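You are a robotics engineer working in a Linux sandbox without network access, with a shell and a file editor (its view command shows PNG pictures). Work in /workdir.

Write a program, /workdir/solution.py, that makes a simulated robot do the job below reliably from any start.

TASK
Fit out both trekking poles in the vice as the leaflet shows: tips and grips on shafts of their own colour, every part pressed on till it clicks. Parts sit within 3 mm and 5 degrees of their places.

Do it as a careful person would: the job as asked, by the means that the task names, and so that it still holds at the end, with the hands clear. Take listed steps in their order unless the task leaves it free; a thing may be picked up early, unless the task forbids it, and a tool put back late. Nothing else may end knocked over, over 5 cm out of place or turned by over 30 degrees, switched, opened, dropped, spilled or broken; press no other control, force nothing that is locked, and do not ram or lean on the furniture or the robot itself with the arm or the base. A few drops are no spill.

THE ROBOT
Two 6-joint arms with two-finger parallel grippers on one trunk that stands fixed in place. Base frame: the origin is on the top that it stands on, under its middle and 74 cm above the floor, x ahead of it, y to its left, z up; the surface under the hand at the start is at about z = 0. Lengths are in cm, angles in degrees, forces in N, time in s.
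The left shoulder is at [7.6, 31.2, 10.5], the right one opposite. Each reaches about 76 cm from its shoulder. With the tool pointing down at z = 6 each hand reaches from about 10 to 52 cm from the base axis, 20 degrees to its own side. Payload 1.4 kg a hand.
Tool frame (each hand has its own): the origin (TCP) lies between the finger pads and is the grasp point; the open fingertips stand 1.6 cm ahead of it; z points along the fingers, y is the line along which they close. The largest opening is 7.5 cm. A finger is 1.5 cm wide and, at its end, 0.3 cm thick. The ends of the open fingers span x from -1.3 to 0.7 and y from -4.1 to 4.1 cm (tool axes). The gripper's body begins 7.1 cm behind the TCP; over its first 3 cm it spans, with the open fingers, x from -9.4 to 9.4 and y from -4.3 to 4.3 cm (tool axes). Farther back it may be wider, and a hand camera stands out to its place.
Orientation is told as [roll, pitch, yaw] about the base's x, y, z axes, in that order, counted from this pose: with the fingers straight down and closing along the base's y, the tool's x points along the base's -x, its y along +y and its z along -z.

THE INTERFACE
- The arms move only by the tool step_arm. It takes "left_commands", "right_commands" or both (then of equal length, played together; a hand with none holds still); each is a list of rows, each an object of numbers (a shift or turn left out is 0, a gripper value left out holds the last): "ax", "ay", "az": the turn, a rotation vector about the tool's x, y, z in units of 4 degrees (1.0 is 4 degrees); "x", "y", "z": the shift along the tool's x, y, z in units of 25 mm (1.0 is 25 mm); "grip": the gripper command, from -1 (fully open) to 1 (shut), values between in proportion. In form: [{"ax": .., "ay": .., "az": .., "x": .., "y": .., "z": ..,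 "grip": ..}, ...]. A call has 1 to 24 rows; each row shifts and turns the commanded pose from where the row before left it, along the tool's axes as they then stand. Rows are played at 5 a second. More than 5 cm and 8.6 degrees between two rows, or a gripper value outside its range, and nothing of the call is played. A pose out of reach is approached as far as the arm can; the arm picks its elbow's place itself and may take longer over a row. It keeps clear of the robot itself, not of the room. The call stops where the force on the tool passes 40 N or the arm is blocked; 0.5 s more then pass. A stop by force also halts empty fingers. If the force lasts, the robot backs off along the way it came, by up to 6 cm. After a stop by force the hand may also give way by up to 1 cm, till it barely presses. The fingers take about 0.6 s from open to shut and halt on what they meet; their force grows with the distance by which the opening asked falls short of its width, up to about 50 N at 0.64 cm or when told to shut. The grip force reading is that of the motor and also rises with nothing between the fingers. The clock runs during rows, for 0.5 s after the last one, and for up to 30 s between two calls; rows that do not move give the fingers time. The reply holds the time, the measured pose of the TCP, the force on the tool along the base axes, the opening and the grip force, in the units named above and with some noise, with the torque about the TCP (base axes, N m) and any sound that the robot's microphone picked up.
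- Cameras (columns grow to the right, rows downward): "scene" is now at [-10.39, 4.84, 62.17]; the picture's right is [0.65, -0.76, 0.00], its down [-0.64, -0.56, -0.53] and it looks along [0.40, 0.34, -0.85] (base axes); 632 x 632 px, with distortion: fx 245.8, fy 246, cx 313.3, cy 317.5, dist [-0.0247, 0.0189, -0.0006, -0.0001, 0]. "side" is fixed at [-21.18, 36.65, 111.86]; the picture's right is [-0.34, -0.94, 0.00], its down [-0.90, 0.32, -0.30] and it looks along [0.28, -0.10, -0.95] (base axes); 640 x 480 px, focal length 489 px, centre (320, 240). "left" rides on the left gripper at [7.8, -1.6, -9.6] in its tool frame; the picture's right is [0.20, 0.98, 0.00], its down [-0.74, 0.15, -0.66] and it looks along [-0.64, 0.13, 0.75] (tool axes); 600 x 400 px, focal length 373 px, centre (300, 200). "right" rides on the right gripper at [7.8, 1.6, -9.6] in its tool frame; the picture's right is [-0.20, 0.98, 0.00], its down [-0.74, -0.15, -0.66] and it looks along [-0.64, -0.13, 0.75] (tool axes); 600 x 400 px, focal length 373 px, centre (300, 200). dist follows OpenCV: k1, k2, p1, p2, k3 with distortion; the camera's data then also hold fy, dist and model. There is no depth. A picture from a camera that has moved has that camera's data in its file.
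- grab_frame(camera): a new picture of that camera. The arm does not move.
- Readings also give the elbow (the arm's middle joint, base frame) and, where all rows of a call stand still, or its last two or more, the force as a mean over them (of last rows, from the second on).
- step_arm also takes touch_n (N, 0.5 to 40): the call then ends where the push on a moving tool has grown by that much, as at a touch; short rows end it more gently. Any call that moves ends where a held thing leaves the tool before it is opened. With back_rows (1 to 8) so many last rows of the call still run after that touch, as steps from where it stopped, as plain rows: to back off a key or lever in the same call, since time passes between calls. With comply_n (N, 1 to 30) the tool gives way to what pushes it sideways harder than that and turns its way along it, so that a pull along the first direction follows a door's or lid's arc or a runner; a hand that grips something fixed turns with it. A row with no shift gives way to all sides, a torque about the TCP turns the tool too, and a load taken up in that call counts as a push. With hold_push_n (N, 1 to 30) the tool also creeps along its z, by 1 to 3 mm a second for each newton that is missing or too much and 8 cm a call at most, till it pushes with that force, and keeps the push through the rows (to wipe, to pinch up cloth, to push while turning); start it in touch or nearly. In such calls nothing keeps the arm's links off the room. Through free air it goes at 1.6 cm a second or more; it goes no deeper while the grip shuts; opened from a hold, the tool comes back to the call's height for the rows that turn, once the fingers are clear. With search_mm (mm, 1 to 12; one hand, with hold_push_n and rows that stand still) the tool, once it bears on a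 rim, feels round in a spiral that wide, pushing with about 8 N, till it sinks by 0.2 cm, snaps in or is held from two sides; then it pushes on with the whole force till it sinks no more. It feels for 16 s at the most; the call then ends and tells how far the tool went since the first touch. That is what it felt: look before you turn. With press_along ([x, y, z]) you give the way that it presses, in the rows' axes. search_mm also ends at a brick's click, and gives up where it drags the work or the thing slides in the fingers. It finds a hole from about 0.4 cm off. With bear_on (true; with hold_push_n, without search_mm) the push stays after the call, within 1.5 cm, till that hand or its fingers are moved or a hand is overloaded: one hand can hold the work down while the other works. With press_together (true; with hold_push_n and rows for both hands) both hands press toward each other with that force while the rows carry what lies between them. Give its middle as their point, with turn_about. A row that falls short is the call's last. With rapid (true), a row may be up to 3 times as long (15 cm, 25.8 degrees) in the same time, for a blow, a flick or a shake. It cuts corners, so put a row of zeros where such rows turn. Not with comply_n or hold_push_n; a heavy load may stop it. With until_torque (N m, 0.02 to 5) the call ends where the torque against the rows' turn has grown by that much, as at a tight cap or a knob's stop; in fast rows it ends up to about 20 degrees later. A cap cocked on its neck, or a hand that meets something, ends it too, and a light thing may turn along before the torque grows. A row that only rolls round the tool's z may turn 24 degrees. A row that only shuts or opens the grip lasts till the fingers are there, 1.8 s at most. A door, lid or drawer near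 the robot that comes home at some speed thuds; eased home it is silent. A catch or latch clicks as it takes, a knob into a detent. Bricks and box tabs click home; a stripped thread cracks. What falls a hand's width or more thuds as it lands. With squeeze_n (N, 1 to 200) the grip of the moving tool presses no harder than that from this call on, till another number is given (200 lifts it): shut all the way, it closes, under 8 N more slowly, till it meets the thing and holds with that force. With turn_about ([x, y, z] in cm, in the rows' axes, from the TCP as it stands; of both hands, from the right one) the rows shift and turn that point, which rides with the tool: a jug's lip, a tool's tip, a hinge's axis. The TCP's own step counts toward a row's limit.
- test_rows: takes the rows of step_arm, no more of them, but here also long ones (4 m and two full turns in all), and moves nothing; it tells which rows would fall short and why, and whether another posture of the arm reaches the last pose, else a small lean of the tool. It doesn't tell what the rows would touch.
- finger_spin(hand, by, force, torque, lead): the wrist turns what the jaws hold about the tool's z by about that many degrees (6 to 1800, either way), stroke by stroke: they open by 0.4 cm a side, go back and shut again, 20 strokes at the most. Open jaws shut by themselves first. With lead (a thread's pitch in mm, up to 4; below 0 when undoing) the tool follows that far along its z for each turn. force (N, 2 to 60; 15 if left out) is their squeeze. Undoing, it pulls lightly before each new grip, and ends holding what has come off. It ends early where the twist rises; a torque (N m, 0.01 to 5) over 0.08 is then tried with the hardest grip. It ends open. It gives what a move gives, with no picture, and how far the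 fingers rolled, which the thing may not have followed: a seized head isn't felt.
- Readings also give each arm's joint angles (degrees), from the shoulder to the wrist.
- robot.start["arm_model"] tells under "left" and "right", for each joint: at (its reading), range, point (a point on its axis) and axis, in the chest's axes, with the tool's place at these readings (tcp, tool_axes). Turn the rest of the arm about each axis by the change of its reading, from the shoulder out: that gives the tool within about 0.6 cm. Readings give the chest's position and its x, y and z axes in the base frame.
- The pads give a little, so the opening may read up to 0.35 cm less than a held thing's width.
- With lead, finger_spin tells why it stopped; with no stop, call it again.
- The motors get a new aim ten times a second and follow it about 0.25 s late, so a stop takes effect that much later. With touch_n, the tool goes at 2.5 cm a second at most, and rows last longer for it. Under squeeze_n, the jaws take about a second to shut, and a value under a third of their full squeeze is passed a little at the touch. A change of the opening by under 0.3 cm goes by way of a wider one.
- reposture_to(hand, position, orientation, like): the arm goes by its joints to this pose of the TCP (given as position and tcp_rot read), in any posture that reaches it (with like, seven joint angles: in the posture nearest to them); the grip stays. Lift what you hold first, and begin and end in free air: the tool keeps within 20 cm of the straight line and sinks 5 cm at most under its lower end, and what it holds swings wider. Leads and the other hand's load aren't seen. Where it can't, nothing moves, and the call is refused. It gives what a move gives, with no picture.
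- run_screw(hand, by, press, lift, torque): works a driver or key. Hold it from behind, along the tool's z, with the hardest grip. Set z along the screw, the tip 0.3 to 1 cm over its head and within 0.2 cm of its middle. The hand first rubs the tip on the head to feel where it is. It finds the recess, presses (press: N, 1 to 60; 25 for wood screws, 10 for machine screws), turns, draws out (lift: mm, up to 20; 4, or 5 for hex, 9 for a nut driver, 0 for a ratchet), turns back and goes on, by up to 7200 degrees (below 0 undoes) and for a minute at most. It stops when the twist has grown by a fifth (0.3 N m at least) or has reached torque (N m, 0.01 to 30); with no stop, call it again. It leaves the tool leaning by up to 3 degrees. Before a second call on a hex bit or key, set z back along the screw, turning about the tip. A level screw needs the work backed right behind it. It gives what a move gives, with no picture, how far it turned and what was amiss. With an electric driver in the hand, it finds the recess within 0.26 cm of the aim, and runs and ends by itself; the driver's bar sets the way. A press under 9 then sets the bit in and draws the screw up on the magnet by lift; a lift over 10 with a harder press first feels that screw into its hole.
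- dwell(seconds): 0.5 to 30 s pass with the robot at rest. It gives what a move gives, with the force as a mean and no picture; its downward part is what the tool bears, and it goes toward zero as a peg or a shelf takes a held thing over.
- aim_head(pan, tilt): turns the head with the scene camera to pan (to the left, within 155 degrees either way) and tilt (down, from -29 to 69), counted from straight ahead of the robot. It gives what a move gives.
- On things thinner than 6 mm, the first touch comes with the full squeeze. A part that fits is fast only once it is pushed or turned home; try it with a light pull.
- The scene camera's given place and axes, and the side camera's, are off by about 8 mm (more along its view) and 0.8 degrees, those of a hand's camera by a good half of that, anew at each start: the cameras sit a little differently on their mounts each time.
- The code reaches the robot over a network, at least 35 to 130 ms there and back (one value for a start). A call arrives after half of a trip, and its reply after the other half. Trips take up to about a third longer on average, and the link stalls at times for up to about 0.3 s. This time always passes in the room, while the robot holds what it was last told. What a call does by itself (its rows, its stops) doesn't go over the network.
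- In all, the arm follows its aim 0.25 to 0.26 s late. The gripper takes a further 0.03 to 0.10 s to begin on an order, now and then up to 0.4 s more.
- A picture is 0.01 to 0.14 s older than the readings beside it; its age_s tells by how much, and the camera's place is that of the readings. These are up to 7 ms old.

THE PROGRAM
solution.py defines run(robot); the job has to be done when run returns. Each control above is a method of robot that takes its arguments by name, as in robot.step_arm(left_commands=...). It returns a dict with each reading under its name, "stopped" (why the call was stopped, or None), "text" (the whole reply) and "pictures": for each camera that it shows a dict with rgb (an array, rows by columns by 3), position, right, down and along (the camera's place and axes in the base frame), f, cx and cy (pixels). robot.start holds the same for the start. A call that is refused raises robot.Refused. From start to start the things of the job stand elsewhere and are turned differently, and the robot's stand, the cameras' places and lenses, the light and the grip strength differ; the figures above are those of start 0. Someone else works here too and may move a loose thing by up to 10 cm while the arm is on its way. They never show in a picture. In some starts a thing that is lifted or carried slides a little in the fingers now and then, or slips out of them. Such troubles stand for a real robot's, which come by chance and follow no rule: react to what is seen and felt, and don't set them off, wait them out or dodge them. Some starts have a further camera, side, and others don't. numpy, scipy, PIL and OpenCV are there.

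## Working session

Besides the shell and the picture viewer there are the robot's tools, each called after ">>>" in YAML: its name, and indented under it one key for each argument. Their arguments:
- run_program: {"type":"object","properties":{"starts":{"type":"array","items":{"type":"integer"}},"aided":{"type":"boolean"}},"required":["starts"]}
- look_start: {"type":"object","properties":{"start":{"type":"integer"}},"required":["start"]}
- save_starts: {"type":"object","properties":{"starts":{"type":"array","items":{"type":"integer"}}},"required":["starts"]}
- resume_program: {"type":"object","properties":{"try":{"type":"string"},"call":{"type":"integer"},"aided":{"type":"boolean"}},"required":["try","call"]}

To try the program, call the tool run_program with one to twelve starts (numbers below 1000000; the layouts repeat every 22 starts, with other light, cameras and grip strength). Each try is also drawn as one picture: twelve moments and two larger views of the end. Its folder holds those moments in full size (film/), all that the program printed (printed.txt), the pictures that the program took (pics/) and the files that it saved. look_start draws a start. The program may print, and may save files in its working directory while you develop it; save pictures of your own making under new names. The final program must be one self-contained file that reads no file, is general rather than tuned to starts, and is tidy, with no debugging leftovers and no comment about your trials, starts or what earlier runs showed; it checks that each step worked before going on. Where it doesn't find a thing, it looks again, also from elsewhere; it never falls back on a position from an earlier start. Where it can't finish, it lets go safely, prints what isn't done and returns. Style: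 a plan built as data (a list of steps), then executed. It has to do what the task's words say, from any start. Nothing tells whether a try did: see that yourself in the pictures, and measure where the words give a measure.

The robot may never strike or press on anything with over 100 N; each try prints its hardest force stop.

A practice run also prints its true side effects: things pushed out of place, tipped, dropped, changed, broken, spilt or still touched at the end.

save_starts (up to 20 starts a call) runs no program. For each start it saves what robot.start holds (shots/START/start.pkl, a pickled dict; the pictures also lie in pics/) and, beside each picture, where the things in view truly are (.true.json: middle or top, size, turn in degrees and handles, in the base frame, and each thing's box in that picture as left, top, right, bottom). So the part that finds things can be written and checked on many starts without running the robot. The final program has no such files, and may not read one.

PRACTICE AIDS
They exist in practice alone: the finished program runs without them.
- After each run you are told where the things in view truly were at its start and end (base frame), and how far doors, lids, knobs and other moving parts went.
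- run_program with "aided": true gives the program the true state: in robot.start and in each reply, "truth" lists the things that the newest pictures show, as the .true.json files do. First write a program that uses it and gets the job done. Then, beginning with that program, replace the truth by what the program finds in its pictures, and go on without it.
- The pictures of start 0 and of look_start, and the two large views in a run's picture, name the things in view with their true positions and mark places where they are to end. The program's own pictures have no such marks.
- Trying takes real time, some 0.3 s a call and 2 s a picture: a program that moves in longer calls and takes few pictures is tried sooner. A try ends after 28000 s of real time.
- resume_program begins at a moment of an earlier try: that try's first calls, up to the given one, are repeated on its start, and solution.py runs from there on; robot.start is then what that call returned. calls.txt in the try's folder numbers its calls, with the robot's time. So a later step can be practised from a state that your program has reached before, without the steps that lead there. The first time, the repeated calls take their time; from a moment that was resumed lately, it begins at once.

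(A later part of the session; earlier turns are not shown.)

```bash
cd /workdir && sed -n 262,600p src/p7_job.py
```

```text
                return True
        self.belief.things[part].frame = 'lost'
        return False

    def seek_on_stub(self, part):
        """See whether a part that was lost near its stub has dropped onto it, or hangs askew from its top."""
        belief, spec, stub = self.belief, KINDS[part.split()[1]], self.stub(part)
        if np.linalg.norm((stub - self.last_seen[part])[:2]) > 3:
            return False
        self.use(self.nearest(stub))
        picture = self.view(np.r_[stub[:2], spec.seat + 2], spec.entry + belief.things[part].shape.top + 2)
        belief.fit(picture, 'vice')
        x, y, _ = self.stub(part)
        guesses = [('base', shift(x, y, z), spread(0.15, 0.15, 0.5, 3, 3, 0)) for z in np.arange(spec.seat, spec.entry + 0.5)]
        guesses += [('base', standing(x, y, yaw) @ shift(z=spec.entry - 0.4) @ turn('y', tilt), spread(0.15, 0.15, 0.2, 7, 7, 7))
                    for tilt, yaw in grid((20, 40), range(0, 360, 30))]
        return belief.settle(picture, part, guesses, 0.65) and self.confirm(part, guesses)

    def seek(self, part, views):
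        """Search for a lost part in up to so many views, and see how it lies; returns whether it is found.

        A spot at which it has often been found to no avail is passed over.
        """
        belief, shape, tilts = self.belief, self.belief.things[part].shape, KINDS[part.split()[1]].rests
        search = Search(belief, self.last_seen[part])
        for view in range(views):
            with contextlib.suppress(Trouble):
                if view == 4:
                    search.note(Evidence(belief, self.overview(), shape), False)
                target, hinted = search.next_spot()
                if target is None:
                    break
                self.use(self.nearest(target))
                self.arm.open_to(7.5)
                picture = self.view(target + UP, target[2] + max(shape.top, 4) + 5 if hinted else 17, hinted == 2)
                for frame in ('vice', *COLOURS):
                    belief.fit(picture, frame)
                evidence = Evidence(belief, picture, shape)
                search.note(evidence, True)
                guesses = [('base', pose, spread(0.3, 0.3, 0.2, 5, 5, 5)) for cell, spot in evidence.patches()
                           if np.linalg.norm(spot - target) < 6 and count_near(spot, self.finds) < 3
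                           for pose in evidence.poses(cell, spot, tilts)]
                if belief.settle(picture, part, guesses, 0.65) and self.confirm(part):
                    self.finds.append(moved(belief.pose(part), shape.middle))
                    return True
        self.finds = []
        return False

    def locate(self, part):
        """See that a part is where it is thought to be, or else find it; first find what else has been moved."""
        belief, thing = self.belief, self.belief.things[part]
        for other in [name for name in self.last_seen if name != part and belief.things[name].frame == 'lost']:
            found = self.seek(other, 4)
            belief.things[other].at, belief.things[other].frame = (belief.pose(other), 'base') if found else (shift(), 'missing')
        if thing.frame in COLOURS:
            move = self.choose(part)
            self.use(move[0] if move else self.nearest(belief.pose(part)[:3, 3]))
            return self.measure(thing.frame, thing.at[:3, 3] / 2, 17)
        if thing.frame in ('part', 'base'):
            self.last_seen[part] = belief.pose(part)[:3, 3] * (1, 1, 0)
            if self.confirm(part):
                return
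        for colour in COLOURS:
            if np.linalg.norm(belief.pose(colour)[:3, 3] - self.last_seen[part]) < 11:
                self.measure(colour, UP, 17)
        if not (self.seek_on_stub(part) or self.seek(part, 50)):
            self.patience -= 6
            raise Trouble('it is nowhere to be seen')

    def see_held(self, picture, part):
        """Measure how the part sits in the fingers, even if it has slid; returns whether it shows."""
        belief, side = self.belief, self.arm.side
        held = inverse(self.arm.tool()) @ belief.pose(part)
        guess = lambda doubt, slid=0: (side, held @ shift(z=-slid), spread(0.15 * doubt, 0.05, 0.15 * doubt, 1, 2 * doubt, 0))
        return (belief.settle(picture, part, [guess(1)], 0.72)
                or belief.settle(picture, part, [guess(1), guess(3), guess(8), guess(6, 2.5), guess(6, 5)]))

    def see_at_vice(self, picture, part):
        """Measure the held part and the vice in one picture; returns whether both show."""
        return self.see_held(picture, part) and bool(self.belief.fit(picture, 'vice'))

    # ------------------------------------------------------------ handling

    def choose(self, part):
        """The best move of a part, if any: the arm, the tool's pose in the part's frame, and the yaw and the opening for taking it."""
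        planners = [Planner(arm, part) for arm in self.arms]
        for aim in range(4):
            moves = [(cost + 4 * (planner.arm is not self.arm) + self.whim(), planner.arm, *rest)
                     for planner in planners for cost, *rest in planner.moves(aim)]
            for _, arm, hand, takes, puts in sorted(moves, key=lambda move: move[0]):
                if arm is not self.arm:
                    self.park()
                take = arm.first_allowed(takes, 5)
                if take and arm.first_allowed(puts, 5):
                    return arm, hand, *take[2]
        return None

    def shove(self, part):
        """Push a loose part out of a tight spot."""
        for arm in sorted(self.arms, key=lambda arm: arm.reach(self.belief.pose(part)[:3, 3])):
            self.use(arm)
            found = arm.first_allowed(Planner(arm, part).shoves())
            if found:
                _, path, (tool, stroke) = found
                arm.open_to(0)
                arm.travel(path[0])
                self.belief.fit(arm.photo(), 'part')
                if not arm.feel(tool, 8):
                    arm.feel(shift(*stroke) @ tool, 10)
                break
        self.lose(part)

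    def steer(self, goal, look, within):
        """Go gently to a pose that the pictures keep correcting."""
        for _ in range(4):
            self.arm.slide(goal(), touch_n=15)
            look(self.arm.photo())
            distance, angle = apart(self.arm.tool(), goal())
            if distance < within and angle < 10 * within:
                return

    def take(self, part):
        """Get a part into the fingers and lift it clear."""
        belief, thing, spec = self.belief, self.belief.things[part], KINDS[part.split()[1]]
        self.locate(part)
        move = self.choose(part)
        if not move:
            if thing.frame == 'part' and not self.on_stub(part):
                self.shove(part)
            raise Trouble('no hand could get at it')
        arm, hand, yaw, opening = move
        self.use(arm)
        arm.open_to(opening)
        carrier = thing.frame
        grasp = lambda up: shift(z=up) @ respun(belief.pose(part), yaw) @ hand
        look = lambda picture: self.check(picture, carrier)
        arm.travel(arm.joints_for(grasp(spec.above)))
        if not look(arm.photo()):
            self.lose(part)
            raise Trouble('it is not where it should be')
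        self.steer(lambda: grasp(1), look, 0.2)
        self.steer(lambda: grasp(0), look, 0.15)
        held = inverse(arm.tool()) @ respun(belief.pose(part), yaw)
        arm.open_to(0)
        if not 0.6 < arm.opening < thing.shape.width(hand[2, 3]) + 1:
            arm.open_to(opening)
            self.lose(part)
            raise Trouble('the fingers did not close on it')
        held[1, 3], self.finds, self.attempts = 0, [], 0
        belief.attach('part', arm.side, held, spread(0.15, 0.05, 0.15, 1, 2, 0))
        thing.frame, thing.at, arm.load = 'part', shift(), Block('robot', thing.shape.cloud)
        if not self.on_stub(part):
            arm.slide(shift(z=3) @ arm.tool(), 0.5)
        picture = arm.photo()
        self.see_held(picture, part)
        if carrier in COLOURS:
            belief.loosen(carrier, spread(0.2, 0.2, 0, 0, 0, 1))
            belief.fit(picture, carrier)

    def stub(self, part):
        colour, kind = part.split()
        return self.belief.pose(f'{colour} {KINDS[kind].stub} stub')[:3, 3]

    def on_stub(self, part):
        """Whether a part is threaded onto its stub, and not just hanging askew from its top."""
        axis, foot = self.belief.pose(part)[:3, 2:].T
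        depth = KINDS[part.split()[1]].entry - foot[2]
        return np.linalg.norm((foot - self.stub(part))[:2]) < 0.8 and depth > (-0.2 if axis[2] > 0.975 else 1)

    def hand(self):
        return inverse(self.belief.pose('part')) @ self.arm.tool()

    def put(self, part):
        """Press the held part on or, if that does not work as it is held, let it go on the table for a better hold."""
        if self.on_stub(part):
            return self.press(part, (bearing(self.belief.pose(part)[:3, 0]), 0, 0))
        planner = Planner(self.arm, part)
        for aim in range(1 if self.attempts >= 3 else 0, 4):
            found = self.arm.first_allowed(planner.puts(self.hand(), aim))
            if found:
                self.troubles += aim > 1
                return self.set_down(part, found[2]) if aim else self.mount(part, found[2])
        raise Trouble('there is nowhere to put it')

    def let_go(self, part):
        """Open the fingers, draw them off a little, and note where the part stays."""
        self.belief.attach('part', 'base', self.belief.pose(part), spread(0.1, 0.1, 0.3, 1, 1, 1))
        self.arm.load = None
        self.arm.open_to(KINDS[part.split()[1]].opening)
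        self.arm.slide(shift(z=1.5) @ self.arm.tool())

    def set_down(self, part, pose):
        """Lower the held part onto the table, from higher up if it is not known how it hangs."""
        arm, above = self.arm, lambda height: shift(z=height) @ pose @ self.hand()
        height = 2.5 if self.see_held(arm.photo(), part) else 7
        arm.travel(arm.joints_for(above(height)))
        self.see_held(arm.photo(), part)
        if not arm.feel(above(0.6), 12):
            arm.feel(above(-0.1), 6)
        self.let_go(part)

    def over_stub(self, part, way, height):
        """The pose of the tool that holds the part at a height over its stub."""
        return threading(self.stub(part), KINDS[part.split()[1]], way, height) @ self.hand()

    def mount(self, part, way):
        """Carry the held part over its stub, line the two up by sight, and press it on."""
        arm, spec = self.arm, KINDS[part.split()[1]]
        look = lambda picture: self.see_at_vice(picture, part)
        self.attempts += 1
        arm.travel(arm.joints_for(self.over_stub(part, way, spec.entry + 1.5)))
        if not look(arm.photo()):
            raise Trouble('it does not show over its stub')
        self.steer(lambda: self.over_stub(part, way, spec.entry + 0.4), look, 0.1)
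        if spec.entry > spec.seat + 4:
            self.steer(lambda: self.over_stub(part, way, spec.seat + 3), look, 0.1)
        self.press(part, way)

    def press(self, part, way):
        """Push the held part down its stub till it clicks, then let go and see that it sits."""
        arm, belief, (colour, kind) = self.arm, self.belief, part.split()
        spec, push = KINDS[kind], 0.2
        for _ in range(20):
            height, force = belief.pose(part)[2, 3], arm.read('force')[2]
            if belief.clicked or force > 26 or push > 2:
                break
            if height > spec.seat + 0.7 and force < 6:
                arm.feel(self.over_stub(part, way, spec.seat + 0.3), 12)
            elif arm.play(arm.rows(arm.line(shift(z=-push) @ arm.tool(), 0.1))):
                break
            elif belief.pose(part)[2, 3] > height - 0.05:
                push *= 1.5
        if not (belief.clicked or self.holds_fast(part, way)):
            raise Trouble('it did not click')
        if kind == 'foot':
            self.straighten(part)
        self.let_go(part)
        belief.things[part].frame, belief.things[part].at = 'vice', shift(0, STUBS[colour, spec.stub], spec.seat)
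        belief.fit(arm.photo(), 'vice')

    def straighten(self, part):
        """Bring the held top of a pile back over the middle of its stub, on which the pile has some play."""
        arm, belief = self.arm, self.belief
        for _ in range(4):
            if not self.see_at_vice(arm.photo(), part):
                return
            off = (self.stub(part) - moved(belief.pose(part), belief.things[part].shape.middle)) * (1, 1, 0)
            if not 0.08 < np.linalg.norm(off) < 0.5 or arm.feel(shift(*0.8 * off) @ arm.tool(), 8):
                return

    def holds_fast(self, part, way):
        """Draw the held part off its stub; returns whether it resists that, down on its seat."""
        spec = KINDS[part.split()[1]]
        self.arm.slide(shift(z=0.3) @ self.arm.tool(), 0.2)
        for _ in range(2):
            if not self.arm.feel(self.over_stub(part, way, spec.entry + 1), 18):
                return False
        return self.belief.pose(part)[2, 3] < spec.seat + 0.5

    def recover(self, part):
        """After a trouble, get the hand clear, and trust what is known a little less."""
        arm = self.arm
        if arm is None:
            return
        if self.belief.things[part].frame == 'part' and self.belief.rests['part'][0] in SIDES and not arm.load:
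            self.lose(part)
        for frame in ('vice', *COLOURS):
            self.belief.loosen(frame, spread(0.3, 0.3, 0, 0, 0, 0.7))
        if not (arm.load and self.on_stub(part)):
            arm.glide(arm.raised(arm.q, arm.tool()[2, 3] + 3), 0.6)

    # ------------------------------------------------------------ the steps of the plan

    def begin(self):
        sure = self.survey(Picture(self.robot.start, 'scene'))
        for arm in self.arms:
            arm.glide(arm.raised(arm.q, 18))
            arm.glide(arm.raised(arm.q, 22, (19, 19)))
        self.park()
        if not sure:
            self.survey(self.overview())

    def fit_out(self, part):
        """Get a part home, going on from wherever it is after each trouble."""
        self.troubles, self.patience, self.belief.clicked, trouble = 0, 20, False, None
        while self.patience > 0:
            self.patience -= 1
            try:
                if trouble:
                    trouble = None
                    self.recover(part)
                if not (self.arm and self.arm.load):
                    self.take(part)
                self.put(part)
            except (Trouble, self.robot.Refused) as error:
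                self.troubles, trouble = self.troubles + 1, error
                print(f'{part}: {error}')
            if self.belief.things[part].frame == 'vice':
                return
        raise Trouble(trouble or 'it cannot be brought onto its stub')

    def park(self):
        for arm in sorted(self.arms, key=lambda arm: arm is not self.arm):
            arm.rest()

    def give_up(self):
        """Lay down what is held and take the hands clear, as far as that can be done."""
        self.attempts = 3
        held = [part for part in PARTS if self.belief.things[part].frame == 'part' and self.arm.load]
        steps = [functools.partial(step, part) for part in held for step in ([self.let_go] if self.on_stub(part) else [self.recover, self.put])]
        for step in [*steps, self.park]:
            try:
                step()
            except (Trouble, self.robot.Refused) as error:
                print(f'While giving up: {error}')


PLAN = ([('survey the bench', Fitter.begin)]
        + [(f'fit the {part}', Fitter.fit_out, part) for part in PARTS]
        + [('take the hands clear', Fitter.park)])


def run(robot):
    fitter = Fitter(robot)
    for index, (name, step, *arguments) in enumerate(PLAN):
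        try:
            step(fitter, *arguments)
        except (Trouble, robot.Refused) as error:
            print(f'Could not {name}: {error}.')
            fitter.give_up()
            print('Not done:', ', '.join(left[0] for left in PLAN[index:]))
            return
    print('Both poles are fitted out.')
```

```bash
cd /workdir && cat src/p5_belief.py src/p5b_stray.py src/p3_bench.py
```

```text
# ---------------------------------------------------------------- what is known, and how well

SIDES = ('left', 'right')


class Belief:
    """A Kalman filter over the errors of both arms and the poses of the frames that carry things.

    The frames 'left' and 'right' are the tools; 'part' carries the part in work.
    """

    SLOTS = {name: slice(6 * i, 6 * i + 6)
             for i, name in enumerate((*SIDES, 'left camera', 'right camera', 'vice', *COLOURS, 'leaflet', 'part'))}
    ERRORS = {'left': slice(54, 68), 'right': slice(68, 82)}
    # A tool strays this much from its arm's model, and strays anew as the joints travel.
    STRAY = spread(0.06, 0.06, 0.06, 0.2, 0.2, 0.2)

    def __init__(self):
        self.things, self.random, self.clicked = bench(), np.random.default_rng(0), False
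        self.x, self.P, self.rests, self.arms = np.zeros(82), np.zeros((82, 82)), {}, {}

    def add_arm(self, arm):
        self.arms[arm.side], slot = arm, self.ERRORS[arm.side]
        mean = np.array([0, 0.4, 0, 2, 0, 0, 0.05, 0.05, 0.7, 0, -1, 0, 0, 0])
        deviations = np.array([0.4, 0.6, 0.6, 2.3, 1.4, 2.8, 0.1, 0.1, 0.6, 0.5, 0.6, 0.7, 0.7, 0.5])
        # The readings are trimmed to be about right at the arm's home, which ties the shift to the other errors.
        home = lambda errors: arm.linkage.bent(Linkage.HOME, errors)[:3, 3]
        tie = np.eye(14)
        tie[11:, :11] = np.transpose([home(np.zeros(14)) - home(step) for step in np.eye(14)[:11]])
        self.x[slot], self.P[slot, slot] = tie @ mean, tie @ np.diag(deviations ** 2) @ tie.T
        self.loosen(arm.side, self.STRAY)
        self.attach(f'{arm.side} camera', arm.side, arm.mount, spread(0.45, 0.35, 0.5, 0.4, 0.4, 0.4))

    def loosen(self, frame, deviations):
        slot = self.SLOTS[frame]
        self.P[slot, slot] += np.diag(np.square(deviations))

    def attach(self, frame, parent, rest, deviations):
        """Start a frame afresh, at a pose in its parent."""
        slot = self.SLOTS[frame]
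        self.rests[frame] = parent, rest
        self.x[slot] = self.P[slot] = self.P[:, slot] = 0
        self.loosen(frame, deviations)

    def forget_stray(self, side, travel):
        """Allow for the joints of an arm having travelled so many degrees."""
        slot, kept = self.SLOTS[side], 0.95 * math.exp(-travel / 25)
        self.x[slot] *= kept
        self.P[slot] *= kept
        self.P[:, slot] *= kept
        self.loosen(side, self.STRAY * math.sqrt(1 - kept ** 2))

    def tool(self, side, q, x):
        """The true pose of a tool when the joints read q."""
        return nudge(self.arms[side].linkage.bent(q, x[self.ERRORS[side]]), x[self.SLOTS[side]])

    def links(self, side, q):
        """The true poses of an arm's links when its joints read q."""
        linkage, tool = self.arms[side].linkage, self.tool(side, q, self.x)
        true = linkage.joints(tool)
        return dict(zip(('column', 'upper', 'fore'), linkage.links(q if true is None else true)), tool=tool, base=shift())

    def pose(self, name, x=None):
        """The true pose of a thing or a frame."""
        x = self.x if x is None else x
        if name in self.things:
            return self.pose(self.things[name].frame, x) @ self.things[name].at
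        if name in self.rests:
            parent, rest = self.rests[name]
            return self.pose(parent, x) @ nudge(rest, x[self.SLOTS[name]])
        return self.tool(name, self.arms[name].q, x) if name in SIDES else shift()

    def joints_for(self, side, tool):
        """What the joints read when the tool is truly there; None if it cannot get there."""
        linkage, errors = self.arms[side].linkage, self.x[self.ERRORS[side]]
        true = linkage.joints(inverse(linkage.stand(errors)) @ nudge(tool, -self.x[self.SLOTS[side]]))
        if true is None:
            return None
        q = true - linkage.play(true - linkage.play(true, errors), errors)
        return q if linkage.leeway(q) > 0.5 else None

    def solids(self):
        """All things whose place is known, by name, as (shape, pose)."""
        frames = {name: self.pose(name) for name in ('base', *self.rests)}
        return {name: (thing.shape, frames[thing.frame] @ thing.at) for name, thing in self.things.items() if thing.frame in frames}

    def scenery(self):
        """The things and the arms, by name."""
        return self.solids() | {f'{side} {i}': solid for side, arm in self.arms.items() for i, solid in enumerate(arm.solids(arm.q))}

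    def in_view(self, picture, name):
        """Whether nearly all of a thing is within the bounds of a picture."""
        points = moved(self.pose(name), self.things[name].shape.cloud)
        return picture.shows(picture.project(self.pose(picture.camera), points)).mean() > 0.7

    def edges(self, picture, frame):
        """The edges that a frame should show, and how their pixels move with it. A tool shows those of its fingers."""
        solids, camera = self.scenery(), self.pose(picture.camera)
        names = [name for name, thing in self.things.items() if thing.frame == frame]
        names += [f'{frame} {i}' for i in (0, 1, 3, 4) if frame in SIDES]
        e = picture.outline(camera, list(solids.values()), [list(solids).index(name) for name in names])
        e['name'] = np.array(list(solids))[e['who']]
        e['flow'] = picture.flow(camera, e['point'])
        return e

    def sway(self, picture, frame):
        """How a frame shifts and turns about the camera with each number of the state."""
        seen = lambda x: inverse(self.pose(picture.camera, x)) @ self.pose(frame, x)
        camera, back = self.pose(picture.camera), inverse(seen(self.x))
        steps = [camera @ seen(self.x + 1e-4 * step) @ back for step in np.eye(len(self.x))]
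        return np.transpose([between(camera, step) for step in steps]) / 1e-4

    def search(self, picture, e, sway, trust):
        """Move the state to where the edges fit best, by sampling what is uncertain about them."""
        values, vectors = np.linalg.eigh(self.P)
        root = vectors * np.sqrt(np.maximum(values, 0)) * trust
        e = keep(e, self.random.permutation(len(e['uv']))[:200])
        _, sizes, ways = np.linalg.svd(e['flow'].reshape(-1, 6) @ sway @ root, full_matrices=False)
        sizes = sizes[:6] / math.sqrt(len(e['uv']))
        if sizes[0] < 2.5:
            return
        root = root @ ways[:6].T
        pixels = e['flow'].reshape(-1, 6) @ sway @ root
        mean, cov, count = np.zeros(6), np.eye(6), int(np.clip(np.prod(1 + sizes / 4) * 12, 500, 20000))
        for blur in (5, 4, 3, 2.5, 1.5):
            tries = self.random.multivariate_normal(mean, cov, count)
            score = picture.agreement(e, e['uv'] + (tries @ pixels.T).reshape(count, -1, 2), blur)
            best = tries[np.argsort(0.004 * (tries ** 2).sum(1) - score)[:30]]
            mean, cov, count = best.mean(0), np.cov(best.T) * 1.6, max(500, count // 4)
        self.x = self.x + root @ best[:10].mean(0)

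    def fit(self, picture, frame, least=0.55):
        """Learn from the edges of a frame. Returns the share that matches, for each thing in plain view; nothing if they do not fit."""
        before, sway = self.x, self.sway(picture, frame)
        for stage, reach in enumerate((None, None, 6, 4, 3, 2)):
            e = self.edges(picture, frame)
            if len(e['uv']) < 25:
                break
            if reach is None:
                self.search(picture, e, sway, 0.3 ** stage)
                continue
            offset, match = picture.locate(e, reach)
            J = np.einsum('ni,nij->nj', e['normal'], e['flow']) @ sway
            weight = match / (1 + (2 * offset / reach) ** 2) ** 2 / 4
            told = J.T @ (J * weight[:, None])
            P = self.P @ np.linalg.inv(np.eye(len(told)) + told @ self.P)
            self.x = before + P @ (J.T @ (weight * offset) + told @ (self.x - before))
        else:
            good = (match > 0.3) & (np.abs(offset) < 1.8)
            if good.mean() >= least:
                self.P = (P + P.T) / 2
                return {name: good[e['name'] == name].mean() for name in set(e['name']) if (e['name'] == name).sum() >= 20}
        self.x = before
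        return {}

    def settle(self, picture, part, guesses, least=0.55):
        """Put a part at the best fit from guesses (parent, pose, deviations), the likeliest first. Returns whether one fits."""
        thing = self.things[part]
        states = [(-9, self.x, self.P, self.rests, thing.frame, thing.at)]
        for rank, guess in enumerate(guesses):
            self.x, self.P, self.rests = (item.copy() for item in states[0][1:4])
            self.attach('part', *guess)
            thing.frame, thing.at = 'part', shift()
            share, solids = self.fit(picture, 'part', least).get(part), self.scenery()
            if share:
                shading = picture.shading(self.pose(picture.camera), list(solids.values()), list(solids).index(part))
                states.append((share + 0.6 * shading - 0.03 * min(rank, 4), self.x, self.P, self.rests, thing.frame, thing.at))
        _, self.x, self.P, self.rests, thing.frame, thing.at = max(states, key=lambda state: state[0])
        return len(states) > 1


# ---------------------------------------------------------------- finding a part that is not in its place

class Evidence:
    """What a picture tells of a missing part, on a grid just above the table.

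    The map is 1 where the part's paint shows and nothing known explains that, -1 where the part cannot be, else 0.
    """

    STEP, LEVEL = 0.25, 1.0
    GRID = np.stack(np.meshgrid(np.arange(*TABLE[:2], STEP), np.arange(*TABLE[2:], STEP), [LEVEL], indexing='ij'), -1)[:, :, 0]
    # What may look like a paint, in shade, in gloss or in print.
    MIMICS = {'red': ('paper', 'robot'), 'blue': ('paper', 'robot'), 'black': ('paper', 'robot', 'black', 'grey', 'steel'),
              'grey': ('paper', 'robot', 'black', 'grey', 'steel', 'vice')}

    def __init__(self, belief, picture, shape):
        camera = belief.pose(picture.camera) if picture.camera in belief.rests else picture.given
        self.shape, self.eye, self.solids = shape, camera[:3, 3], list(belief.scenery().values())
        self.cells = moved(belief.pose('vice'), self.GRID)
        self.rays, uv = unit(self.cells - self.eye), picture.project(camera, self.cells)
        seen = picture.shows(uv) & (self.rays[..., 2] < -0.4)
        paints, heights = np.full(seen.shape, -1), np.full(seen.shape, np.inf)
        depth, _, paints[seen], _ = cast(self.solids, self.eye, self.rays[seen])
        heights[seen] = self.eye[2] + depth * self.rays[seen][:, 2]
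        # The flanks of the vice lie in shade, as dark as the robot.
        paints[(paints == PAINT['vice']) & (heights < VICE_TOP - 0.05)] = PAINT['robot']
        self.flat, self.map = heights < VICE_TOP + 0.1, np.zeros(seen.shape, np.float32)
        if (paints == PAINT['table']).sum() < 400:
            return
        tones = sample(picture.tones, uv.clip(-9, 999))
        tones -= np.percentile(tones[paints == PAINT['table']], 50, 0) - tone(RGB[PAINT['table']])
        blur = np.ones((2 * round(0.022 * np.median(depth) / self.STEP) + 1,) * 2, np.uint8)
        near = {paint: cv2.dilate(np.uint8(paints == paint), blur) > 0 for paint in np.unique(paints[seen])}
        known = np.min([np.where(near[paint], self.unlike(tones, paint), 99) for paint in near], 0)
        own = self.unlike(tones, PAINT[shape.coat])
        shows = seen & (own < 3) & (own < known - 1)
        for paint in self.MIMICS[shape.coat]:
            shows &= ~near.get(PAINT[paint], np.zeros_like(seen)) | self.flat & (shape.coat in COLOURS)
        self.map[self.flat & (own > known + 1)], self.map[shows] = -1, 1

    @staticmethod
    def unlike(tones, paint):
        """How far tones are from a paint in any light and shade, in standard deviations."""
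        wants = tone(np.outer((0.3, 0.42, 0.6, 0.8, 1.1), RGB[paint]))
        slack = 0.06 + 0.1 * np.linalg.norm(wants[-1, 1:])
        return np.sqrt(np.min([(((tones - want) / np.float32([0.15, slack, slack])) ** 2).sum(-1) for want in wants], 0))

    def patches(self):
        """Where the paint shows, the largest patch first: its cell, and the spot on which the part would rest there."""
        mask = cv2.morphologyEx(np.uint8(self.map > 0), cv2.MORPH_OPEN, np.ones((2, 2), np.uint8))
        _, _, stats, middles = cv2.connectedComponentsWithStats(cv2.morphologyEx(mask, cv2.MORPH_CLOSE, np.ones((5, 5), np.uint8)))
        areas, found = stats[1:, cv2.CC_STAT_AREA] * self.STEP ** 2, []
        for index in np.argsort(-areas)[:(areas > 2).sum()][:6]:
            cell = tuple(np.rint(middles[index + 1, ::-1]).astype(int))
            ray = self.rays[cell]
            height = min(VICE_TOP, self.eye[2] + cast(self.solids, self.eye, ray[None])[0][0] * ray[2])
            found.append((cell, self.eye + ray * (height + 1 - self.eye[2]) / ray[2] - UP))
        return found

    def poses(self, cell, spot, tilts):
        """The poses near a patch whose silhouettes cover it best, two for each tilt."""
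        half, play = round(1.5 * self.shape.bound / self.STEP) + 6, round((self.shape.bound / 2 + 1) / self.STEP)
        window = lambda array, r: array[np.ix_(*(np.arange(c - r, c + r + 1).clip(0, n - 1) for c, n in zip(cell, array.shape)))]
        rays, around, found = window(self.rays, half).reshape(-1, 3), window(self.map, half + play), []
        along = np.array([self.cells[1, 0] - self.cells[0, 0], self.cells[0, 1] - self.cells[0, 0]])
        for tilt in tilts:
            scored = []
            for yaw in range(0, 360, 10 if tilt % 180 else 360):
                pose = self.shape.resting(spot, yaw, tilt)
                middle = moved(pose, self.shape.middle)
                pose = shift(*self.rays[cell] * (middle[2] - spot[2] - 1) / self.rays[cell][2] * (1, 1, 0)) @ pose
                outline = np.float32(cast([(self.shape, pose)], self.eye, rays)[1] >= 0).reshape(2 * half + 1, -1)
                _, score, _, best = cv2.minMaxLoc(cv2.matchTemplate(around, outline, cv2.TM_CCORR))
                step = (np.array(best[::-1]) - play) @ along * (self.eye[2] - middle[2]) / (self.eye[2] - self.LEVEL)
                scored.append((score, yaw, shift(*step) @ pose))
            first = max(scored, key=lambda item: item[0])
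            others = [item for item in scored if abs(wrapped(item[1] - first[1])) > 90]
            found += [first, *sorted(others, key=lambda item: -item[0])[:1]]
        top = max(item[0] for item in found)
        return [pose for score, _, pose in sorted(found, key=lambda item: -item[0]) if score > 0.6 * top]


class Search:
    """Where to look for a lost part: at patches of its paint, or else where most is unseen near its last place."""

    def __init__(self, belief, last):
        self.last, self.hints, self.visits, self.views = last, [], [], 0
        self.cells = moved(belief.pose('vice'), Evidence.GRID * (1, 1, 0))
        solids = [*belief.solids().values(), *((arm.body.socket, shift()) for arm in belief.arms.values())]
        points = np.concatenate([moved(T, shape.cloud) for shape, T in solids])
        self.unseen = cKDTree(points[np.abs(points[:, 2] - 5) < 3, :2]).query(self.cells[..., :2])[0] > 1.2
        self.unseen &= (np.abs(moved(inverse(belief.pose('leaflet')), self.cells) - (10, 0, 0)) > (20, 22, 1)).any(-1)

    def note(self, evidence, close):
        """Take the hints from a picture; only a close one rules out what it shows."""
        self.hints += [spot for _, spot in evidence.patches()[:3]]
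        self.unseen &= ~(evidence.flat & close & (np.linalg.norm(self.cells - evidence.eye, axis=-1) < 42))

    def next_spot(self):
        """The spot to look at next, None at the end, and how often a hint has led there by then. Far hints have to wait."""
        self.views += 1
        if self.views == 1:
            return self.last, 0
        for hint in sorted(self.hints, key=lambda hint: np.linalg.norm(hint - self.last)):
            if count_near(hint, self.visits) < 2 and np.linalg.norm(hint - self.last) < 6 + 5 * self.views:
                self.visits.append(hint)
                return hint, count_near(hint, self.visits)
        room = cv2.erode(np.float32(self.unseen), np.ones((5, 5), np.uint8))
        chance = cv2.GaussianBlur(room / (((self.cells - self.last) ** 2).sum(-1) + 25) ** 1.5, (0, 0), 4 / Evidence.STEP) * room
        spot = self.cells[np.unravel_index(chance.argmax(), chance.shape)]
        self.unseen &= np.linalg.norm(self.cells - spot, axis=-1) > 3
        return spot if chance.any() else None, 0


def count_near(spot, others):
    return sum(np.linalg.norm((spot - other)[:2]) < 3 for other in others)


# ---------------------------------------------------------------- what stands on the bench

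@dataclass
class Thing:
    shape: object
    frame: str
    at: np.ndarray


COLOURS = ('red', 'blue')
VICE_TOP, BOARD_TOP = 3.2, 1.0
# In the frame of the vice: the table (x0, x1, y0, y1), and points on the walls behind it and at its left end.
TABLE = (-24, 42, -66, 66)
WALLS = np.r_[grid((43,), np.arange(-69, 70, 4), np.arange(4, 42, 4)), grid(np.arange(-30, 43, 4), (68,), np.arange(4, 54, 4))]
STUBS = {('red', 'thin'): 13.5, ('red', 'thick'): 4.5, ('blue', 'thin'): -4.5, ('blue', 'thick'): -13.5}
PEGS = {'tip': (-1, -3), 'basket': (4.5, 3), 'foot': (-2, 3), 'grip': (5.5, -3), 'cap': (-6.8, -0.5)}


def part_shapes(colour):
    return {
        'tip': Turned(colour, (0, 0), (1.13, 0), (1.13, 1.11), (0.8, 1.11), (0.8, 2.74), (0.52, 4.67),
                      (0.49, 6.59), (0.22, 6.59, 'black'), (0.22, 7.16, 'black'), (0, 7.16)),
        'basket': Turned('black', (0.82, 0), (1.25, 0), (1.25, 0.2), (2.51, 0.84), (2.52, 1.22), (1.25, 0.7), (1.25, 1.6),
                         (0.82, 1.6), (0.82, 0)),
        'foot': Turned('grey', (0, 2, 'hollow'), (0.55, 2, 'hollow'), (0.55, 0), (0.92, 0), (1.11, 2.19), (1.27, 2.39),
                       (1.27, 3.32), (1.09, 3.61), (0, 3.61)),
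        'grip': Turned(colour, (0, 0), (1.7, 0), (1.83, 0.22), (1.8, 0.66), (1.46, 1.8), (1.5, 3.41), (1.59, 5.93),
                       (1.54, 7.49), (1.4, 9.44), (1.65, 10.99), (0.79, 10.99), (0.79, 11.78), (0.65, 11.9), (0, 11.9)),
        'cap': Turned('black', (0, 1.1, 'hollow'), (0.85, 1.1, 'hollow'), (0.85, 0), (1.65, 0), (1.77, 0.24), (1.78, 1.18),
                      (1.56, 1.6), (1.02, 1.86), (0, 2.01))}


def stub_shape(colour, r):
    return Turned(colour, (0, 0), (r + 0.4, 0), (r + 0.4, 0.2), (r, 0.2), (r, 2.57, 'steel'), (r, 4.16, 'steel'),
                  (r - 0.13, 4.31, 'steel'), (0, 4.31))


def peg_place(colour, kind):
    x, y = PEGS[kind]
    return shift(x, y if colour == 'red' else -y, BOARD_TOP)


def bench():
    """All things by name, each in the frame that carries it."""
    leaflet = Block('paper', [(x, y, z) for x, z in ((-9.65, 0), (5, 26.5), (9.65, 0)) for y in (-21, 21)])
    # The leaflet is only placed from afar, so the arms give it a wider berth.
    leaflet.cloud = leaflet.cloud * (1, 1.11, 1.05) - (1.2, 0, 0)
    things = {'vice bar': Thing(box('vice', (-2.37, 2.37), (-17.95, 17.95), (0, VICE_TOP)), 'vice', shift()),
              'leaflet stand': Thing(leaflet, 'leaflet', shift()),
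              'neck': Thing(Turned('robot', (0, 0), (4.8, 0), (4.8, 5), (3, 7.5), (3, 10.6), (0, 10.6)), 'base', shift()),
              'mast': Thing(Turned('robot', (0, 0), (2.2, 0), (2.2, 40), (0, 40)), 'base', shift(z=10) @ turn('y', -14))}
    for end in (1, -1):
        things[f'vice tab {end}'] = Thing(box('vice', (-1.18, 1.18), (17.95 * end, 20.15 * end), (0, 0.45)), 'vice', shift())
    for (colour, size), y in STUBS.items():
        things[f'{colour} {size} stub'] = Thing(stub_shape(colour, 0.59 if size == 'thin' else 0.89), 'vice', shift(0, y, VICE_TOP))
    for colour in COLOURS:
        things[f'{colour} board'] = Thing(box('board', (-9.44, 9.44), (-6.42, 6.42), (0, BOARD_TOP)), colour, shift())
        for kind, shape in part_shapes(colour).items():
            things[f'{colour} {kind}'] = Thing(shape, colour, peg_place(colour, kind))
    return things


class Body:
    """The solids of one arm."""

    # sections of a finger: z, front x, back x, inner y, outer y
    FINGER = [(1.58, 0.69, -0.53, 0, 0.28), (-1.03, 0.67, -2.76, 0.065, 0.755), (-4.35, 0.7, -5.84, 0.305, 2.11),
              (-6.2, 0.9, -8.7, 0.4, 2.3)]

    def __init__(self, sign):
        self.fingers = []
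        for way in (1, -1):
            rings = [[(x, way * y, s[0]) for x in s[1:3] for y in s[3:]] for s in self.FINGER]
            self.fingers += [(Block('robot', a + b), way) for a, b in zip(rings, rings[1:])]
        self.rail = box('robot', (-9.4, 0.95), (-4.3, 4.3), (-10, -6.2))
        stalk = np.r_[grid((-1.5,), (-0.5, 0.5), (-14, -13)), grid((8,), (-0.5, 0.5), (-11, -10)) - (0, 1.7 * sign, 0)]
        self.hand = [self.rail, box('robot', (-7.4, -1.4), (-3, 3), (-20, -10)), Block('robot', stalk),
                     box('robot', (6.9, 10.1), (-1.4 - 1.75 * sign, 1.4 - 1.75 * sign), (-12.1, -8.9))]
        self.column = Turned('robot', (0, 0), (4.1, 0), (4.1, 14), (0, 14))
        self.links = {'upper': Block('robot', np.r_[grid((-1.2, 1.2), (-3.4, 3.4), (-3, 29.4)), grid((-3, 3), (-3.4, 3.4), (-1.2, 27.6))]),
                      'fore': box('robot', (-3.3, 27.5), (-4, 4), (1.5, 9))}
        self.plate = box('robot', (2.5, 9.5), np.add((-9.8, 9.8), 30 * sign), (0, 0.6))
        self.socket = box('robot', (3, 9), np.add((-6.7, 6.7), 30 * sign), (0, 6))
        # points on what the hand may meet of its own arm, by link
        self.own = {'base': np.r_[self.socket.cloud, self.plate.cloud], 'column': self.column.cloud,
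                    'upper': grid((0.5,), np.linspace(-4, 4, 5), np.arange(0, 25, 1.5))}
        self.corners = np.concatenate([block.corners for block in self.hand])
        self.tips = grid(self.FINGER[0][1:3], (0,), self.FINGER[0][:1])

    def finger_solids(self, tool, opening):
        return [(block, tool @ shift(y=way * opening / 2)) for block, way in self.fingers]

    def solids(self, links, opening):
        """All of the arm, fingers first, as (shape, pose)."""
        parts = {'base': [self.plate, self.socket], 'column': [self.column], 'tool': self.hand,
                 **{name: [block] for name, block in self.links.items()}}
        return self.finger_solids(links['tool'], opening) + [(shape, links[name]) for name in parts for shape in parts[name]]
```

```bash
cd /workdir && cat dev/dbg.py dev/build.sh dev/rp.py dev/tr.sh dev/sum.sh dev/ed.py; ls dev
```

```text
# ================= dev harness
import pickle, time, traceback
np.set_printoptions(precision=2, suppress=True, linewidth=200)
LOG = open('log.txt', 'w'); SHOTS = []; TRUTH = {}; SEEN = {}
def log(*a):
    print(*a, file=LOG); LOG.flush()
def watch(truth, n):
    TRUTH['all'] = truth
    for t in truth:
        if 'board' in t['name'] or 'leaflet' in t['name']:
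            old = SEEN.get(t['name']); new = np.r_[t['centre'][:2], t['yaw']]
            if old is not None and np.abs((new - old) * [1, 1, .2]).max() > 0.35: log('MOVED', t['name'], old, new, 'call', n)
            if old is None or np.abs((new - old) * [1, 1, .2]).max() > 0.35: SEEN[t['name']] = new
class Spy:
    def __init__(s, robot):
        s._r = robot; s.start = robot.start; s.Refused = robot.Refused; s.n = 0
        if s.start.get('truth'): watch(s.start['truth'], 0)
    def __getattr__(s, name):
        def call(**kw):
            injected = False
            if name == 'step_arm' and DROP.get('now'):
                DROP['now'] = False; key = [k for k in kw if 'commands' in k][0]; rows = [dict(r) for r in kw[key]]
                k = int(RNG.integers(0, max(1, len(rows) - 2))); rows = rows[:k + 2]; rows[k]['grip'] = float(np.clip(1 - (DROP['width'] + 1.5) / 3.75, -1, 1))
                kw = {key: rows + [{}]}; log('INJECTED DROP at row', k); injected = True
            r = getattr(s._r, name)(**kw); s.n += 1
            if injected: r['stopped'] = 'the held thing left the tool (injected)'
            if r.get('truth'): watch(r['truth'], s.n)
            if name == 'step_arm':
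                h = 'left' if 'left_commands' in kw else 'right'; rows = kw[h + '_commands']
                opt = {k: v for k, v in kw.items() if 'commands' not in k}
                extra = {k: v for k, v in r.items() if not k.startswith(('left_', 'right_', 'chest', 'head', 'left j', 'right j')) and k not in ('text', 'truth', 'pictures', 'clock') and v}
                log(f"  #{s.n} t={r['clock']:.0f} {h[0].upper()} {len(rows)} rows", opt or '', 'grip %.2f' % rows[0]['grip'] if 'grip' in rows[0] else '', np.array(r[h + '_position']), 'F', np.array(r[h + '_force']), 'w', r[h + '_gripper_width'], r[h + '_finger_force'], extra or '')
            elif name == 'test_rows':
                if 'short' in r['text']: log('  refused:', r['text'][-110:])
            elif name != 'grab_frame': log(f'  #{s.n}', name, kw, r.get('stopped'), r.get('heard'))
            return r
        return call
def wrap_method(cls, name, after=None):
    old = getattr(cls, name)
    def new(self, *a, **k):
        if after is None: log(name, *[x for x in a if isinstance(x, (str, int, float))])
        try: out = old(self, *a, **k)
        except Trouble as t:
            log('TROUBLE in', name, t); raise
        if after: after(self, out, *a, **k)
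        return out
    setattr(cls, name, new)
def frames_of(B): return {n: B.pose(n) for n in (*SIDES, *B.rests)}
def snapshot(B):
    return dict(x=B.x.copy(), P=B.P.astype(np.float32), rests=dict(B.rests), things={n: (t.frame, t.at) for n, t in B.things.items()},
                arms={s: (a.q.copy(), a.opening) for s, a in B.arms.items()})
_fit = Belief.fit
def fit(self, picture, frame, *a, **k):
    if not SHOTS or SHOTS[-1]['id'] is not picture.given:
        SHOTS.append(dict(id=picture.given, jpg=picture.jpg, shot=picture.meta, camera=picture.camera, marks=[], truth=TRUTH.get('all'), before=snapshot(self)))
    f0 = frames_of(self); m = _fit(self, picture, frame, *a, **k); f1 = frames_of(self); side = picture.camera.split()[0]
    if frame in SIDES: d = self.x[self.SLOTS[picture.camera]]
    elif frame == 'part' and self.rests['part'][0] in SIDES: d = between(inverse(f0[side]) @ f0['part'], inverse(f1[side]) @ f1['part'])
    elif side in SIDES: d = between(f0[side], f0[frame] @ inverse(f1[frame]) @ f1[side])
    else: d = between(f0[frame], f1[frame])
    e = self.edges(picture, frame)
    good = np.zeros(0, bool)
    if len(e['uv']):
        off, q = picture.locate(e, 2); good = (q > .3) & (abs(off) < 1.8)
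    SHOTS[-1]['marks'].append((frame, e['uv'], good)); SHOTS[-1]['frames'] = f1
    log(f'    pic{len(SHOTS) - 1} {frame:5s}', np.r_[d[:3], np.degrees(d[3:])], f"{'ok' if m else 'FAILED'} {good.mean() if len(good) else 0:.2f} n={len(good)}", {str(k): round(float(v), 1) for k, v in (m or {}).items() if v < .45} or '')
    return m
Belief.fit = fit
_pinit = Picture.__init__
def pinit(self, reply, name):
    _pinit(self, reply, name); shot = reply['pictures'][name]
    self.jpg = cv2.imencode('.png', shot['rgb'])[1]; self.meta = {k: v for k, v in shot.items() if k != 'rgb'}
Picture.__init__ = pinit
def true_near(name, p):
    c = [t for t in TRUTH.get('all') or () if name in t['name']]
    return min(c, key=lambda t: np.linalg.norm(np.array(t['centre']) - p)) if c else None
_shading = Picture.shading
def shading(self, *a):
    v = _shading(self, *a); SHOTS[-1].setdefault('shading', []).append(v); log(f'    pic{len(SHOTS) - 1} shading {v:.2f}'); return v
Picture.shading = shading
def report(f, part):
    T = f.belief.pose(part); p = moved(T, f.belief.things[part].shape.middle); kind = part.split()[1]
    t = true_near({'grip': 'pole grip'}.get(kind, kind), p)
    log('    BELIEF', part, p, 'foot %.2f' % T[2, 3], 'tilt %.1f' % math.degrees(math.acos(min(1, T[2, 2]))), 'TRUE', t and (t['centre'], t['tilt'], t['foot_top_z']))
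def dump():
    pickle.dump(SHOTS, open('shots.pkl', 'wb'))
wrap_method(Fitter, 'choose', lambda s, out, part, *a: out and log('choose', part, out[0].side, 'lean %.0f hold %.1f' % (-tilt_of(out[1] @ DOWN, 0), out[1][2, 3]), 'twist %.0f' % wrapped(out[2] - out[0].facing(s.belief.pose(part)[:3, 3]))))
for n in ('take', 'mount', 'press', 'set_down', 'seek', 'confirm', 'lose', 'recover', 'holds_fast', 'shove', 'overview', 'measure'): wrap_method(Fitter, n)
for n in ('take', 'let_go'): wrap_method(Fitter, n, lambda s, out, part: report(s, part))
for n in ('confirm', 'seek_on_stub'): wrap_method(Fitter, n, lambda s, out, part, *a: out and report(s, part))
wrap_method(Fitter, 'fit_out', lambda s, out, part: log('HOME', part))
DROP = {}; RNG = np.random.default_rng(0)
_choose = Fitter.choose; SHOVED = set()
def choose(self, part):
    if self.belief.things[part].frame == 'part' and not self.on_stub(part) and part not in SHOVED and self.belief.things[part].shape.top < (7 if self.belief.pose(part)[2, 2] > .9 else 99):
        SHOVED.add(part)
        if RNG.random() < CHANCE.get('shove', 0): log('INJECTED no hand'); return None
    return _choose(self, part)
Fitter.choose = choose
_locate = Fitter.locate
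def locate(self, part):
    _locate(self, part); frame = self.belief.things[part].frame
    if frame in COLOURS and part not in SHOVED and RNG.random() < CHANCE.get('board', 0):
        SHOVED.add(part); a = RNG.uniform(0, 7); d = RNG.uniform(3, 10); T = shift(d * math.cos(a), d * math.sin(a)) @ self.belief.rests[frame][1] @ turn('z', RNG.uniform(-20, 20))
        pts = moved(inverse(self.belief.pose('vice')) @ T, self.belief.things[f'{frame} board'].shape.cloud)
        if np.abs(pts[:, 1]).min() > 20: log('INJECTED board shift', frame, T[:2, 3] - self.belief.rests[frame][1][:2, 3]); self.belief.rests[frame] = 'base', T
Fitter.locate = locate
_play = Arm.play
def play(self, rows, **options):
    part = next((p for p in PARTS if self.belief.things[p].frame == 'part'), None)
    if self.load and part in DROP and 'grip' not in rows[0] and (options.get('touch_n') == 15 or not CHANCE.get('steer')):
        DROP[part] -= 1
        if DROP[part] < 0: del DROP[part]; DROP.update(now=True, width=self.opening)
    return _play(self, rows, **options)
Arm.play = play
wrap_method(Fitter, 'spot', lambda s, out, frame, *a: log('spot', frame, out, s.belief.pose(frame)[:2, 3]))
wrap_method(Evidence, 'patches', lambda s, out: log('patches', [spot for _, spot in out]))
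wrap_method(Search, 'next_spot', lambda s, out: log('next', *out))
wrap_method(Arm, 'route', lambda s, out, *a: log('route', np.array([s.linkage.links(q)[-1][2, 3] for q in out or ()])))
_evidence = Evidence.__init__
def evidence(self, belief, picture, shape):
    SHOTS.append(dict(id=picture.given, jpg=picture.jpg, shot=picture.meta, camera=picture.camera, marks=[], truth=TRUTH.get('all'), before=snapshot(belief),
                      lost=[n for n, t in belief.things.items() if t.shape is shape][0]))
    log(f'    pic{len(SHOTS) - 1} evidence'); _evidence(self, belief, picture, shape)
Evidence.__init__ = evidence
def print(*a, file=None, _print=print):
    _print(*a, file=LOG)
_run = run
def run(robot):
    t0 = time.time(); global RNG
    RNG = np.random.default_rng(int(robot.start['pictures']['scene']['rgb'].astype(int).sum()) + SALT)
    for p in PARTS:
        if RNG.random() < CHANCE.get(p.split()[1], 0): DROP[p] = int(RNG.choice(CHANCE.get('when', [0, 1, 1, 2, 2, 2, 3, 3, 4])))
    log('DROPS', DROP)
    try: _run(Spy(robot))
    except Exception: log(traceback.format_exc()); __import__('sys').stdout.write('CRASH\n')
    finally: log('real time', time.time() - t0); dump()
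wrap_method(Fitter, 'straighten')
#!/bin/bash
# dev build: $1 = python dict of drop chances by kind, $2 = salt
cd /workdir; { cat src/p*.py; echo; echo "CHANCE = ${1:-dict()}; SALT = ${2:-0}"; cat dev/dbg.py; } > solution.py; python3 -m pyflakes solution.py 2>/dev/null | head; python3 -c "import ast;ast.parse(open('/workdir/solution.py').read())"
# offline replay of logged snapshots
exec(open('/workdir/dev/ld.py').read())
@functools.cache
def shots(run): return pickle.load(open(glob.glob(f'/workdir/runs/{run}')[0]+'/shots.pkl','rb'))
def restore(snap):
    B=Belief(); B.x=snap['x'].copy(); B.P=snap['P'].astype(float); B.rests=dict(snap['rests'])
    for n,(f,at) in snap['things'].items():
        if n in B.things: B.things[n].frame,B.things[n].at=f,at
    for s,(q,o) in snap['arms'].items():
        a=Arm.__new__(Arm); a.side,a.belief,a.linkage=s,B,Linkage(s); a.body=Body(a.linkage.sign); a.q,a.opening,a.resting=q.copy(),o,q.copy()
        a.mount=B.rests[f'{s} camera'][1]; a.load=None; B.arms[s]=a
    return B
def picture_of(s):
    name=s['camera'].split()[0]
    return Picture({'pictures':{name:dict(s['shot'],rgb=cv2.imdecode(s['jpg'],1))}},name)
def load(run,i):
    s=shots(run)[i]; return restore(s['before']),picture_of(s),s
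def canvas(s,k=2):
    im=cv2.resize(cv2.imdecode(s['jpg'],1),None,fx=k,fy=k,interpolation=cv2.INTER_CUBIC); return np.uint8(255*(im/255.)**.75)
def dots(im,uv,c,k=2,r=1.3):
    for u,v in uv:
        if abs(u)<2000 and abs(v)<2000: cv2.circle(im,(int(u*16*k-8),int(v*16*k-8)),int(r*16),c,-1,cv2.LINE_AA,4)
def sheet(ims,cols,path='/workdir/dev/m0.png'):
    ims=list(ims)
    while len(ims)%cols: ims.append(ims[0]*0)
    cv2.imwrite(path,np.vstack([np.hstack(ims[i:i+cols]) for i in range(0,len(ims),cols)])[...,::-1])
def true_of(s,name,near=None):
    kind=name.split()[1]; c=[t for t in s['truth'] or () if {'grip':'pole grip'}.get(kind,kind) in t['name']]
    return min(c,key=lambda t:np.linalg.norm(np.array(t['centre'])-near)) if c else None
def crop(im,c,r,k):
    c=(np.array(c)*k).astype(int); R=r*k; im=cv2.copyMakeBorder(im,4*R,4*R,4*R,4*R,0); c=c.clip(-3*R,np.array(im.shape[1::-1])-5*R)+4*R
    return np.ascontiguousarray(im[c[1]-R:c[1]+R,c[0]-R:c[0]+R][::-1,::-1])
def loose_shots(runs,kinds):
    """pictures in which a loose part was fitted from the base frame: (run, i, name, fitted pose)"""
    for run in runs:
        S=shots(run)
        for i,s in enumerate(S[:-1]):
            b=S[i+1]['before']; name=[n for n,(f,_) in b['things'].items() if f=='part']
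            if name and name[0].split()[1] in kinds and b['rests']['part'][0]=='base' and any(m[0]=='part' for m in s['marks']):
                yield run,i,name[0],s['frames']['part']
#!/bin/bash
# one line per run: the troubles
for d in "$@"; do echo "$(basename $d): $(grep -E '^(red|blue) \w+: |^Could|^Not|^While|MOVED|Traceback|INJECTED' $d/log.txt | cut -c1-70 | uniq -c | sed 's/^ *1 //; s/^ *//' | tr '\n' ';' | cut -c1-700)"; done
#!/bin/bash
# short story of a run from each trouble on: everything but the single calls and fits
python3 - "$@" <<'P'
import sys,re
on=False;last=None;w=int(sys.argv[2]) if len(sys.argv)>2 else 130;pic=''
for l in open(sys.argv[1]+'/log.txt'):
    m=re.match(r'    pic(\d+)',l)
    if m: pic=m.group(1)
    if re.match(r'  #|route|    pic\d+ |press|measure|  refused|TROUBLE|take|recover|mount|confirm|seek|lose|examine|spot.*True|set_down',l): continue
    l=re.sub(r' +',' ',l.replace('array','').replace('BELIEF','B').replace('TRUE','T')).strip()
    l=re.sub(r'\[ ','[',l); l=re.sub(r'foot -?\d+\.\d+ ','',l); l=re.sub(r', \[[-\d\., ]*\]\)$',')',l)
    if re.match(r'(red|blue) \w+:|INJ',l): on=True
    if l.startswith('HOME'): 
        on=False; continue
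    if (on or not re.match(r'B |choose',l)) and l!=last: print(pic,l[:w])
    last=l
P
def sub(p,a,b):
    p='/workdir/'+p if '/' in p else __import__('glob').glob(f'/workdir/src/{p}_*.py')[0]
    s=open(p).read(); assert s.count(a)==1,(p,s.count(a),a); open(p,'w').write(s.replace(a,b))
base.py
build.sh
bundle.py
calfinger.py
calworld.py
coarse.py
crop.py
dbg.py
ed.py
errfit.py
errs.py
fake.py
finger.pkl
kin_check.py
layouts.pkl
ld.py
look0.py
m0.png
m1.png
ov.py
ov2.py
refit.py
rp.py
shapes0.py
sheet.py
shots.py
show.py
src_v1
src_v2
src_v3
src_v4
src_v5
sum.sh
t_base.py
t_belief.py
t_body.py
t_coarse.py
t_crop.py
t_ev.py
t_f.py
t_final.py
t_find.py
t_hook.py
t_leaf.py
t_lf2.py
t_lf3.py
t_lf4.py
t_lf5.py
t_look.py
t_match.py
t_near.py
t_pl.py
t_plan.py
t_post.py
t_prof.py
t_rt.py
t_self.py
t_self2.py
t_shade.py
t_share.py
t_stray.py
t_tab.py
t_tight.py
t_tight2.py
t_tilt.py
t_tones.py
t_top.py
t_view.py
t_x.py
tab.py
tones.py
tr.sh
tri.py
vis.py
x1.py
x2.py
x3.py
x4.py
xlib.py
y1.py
y2.py
```

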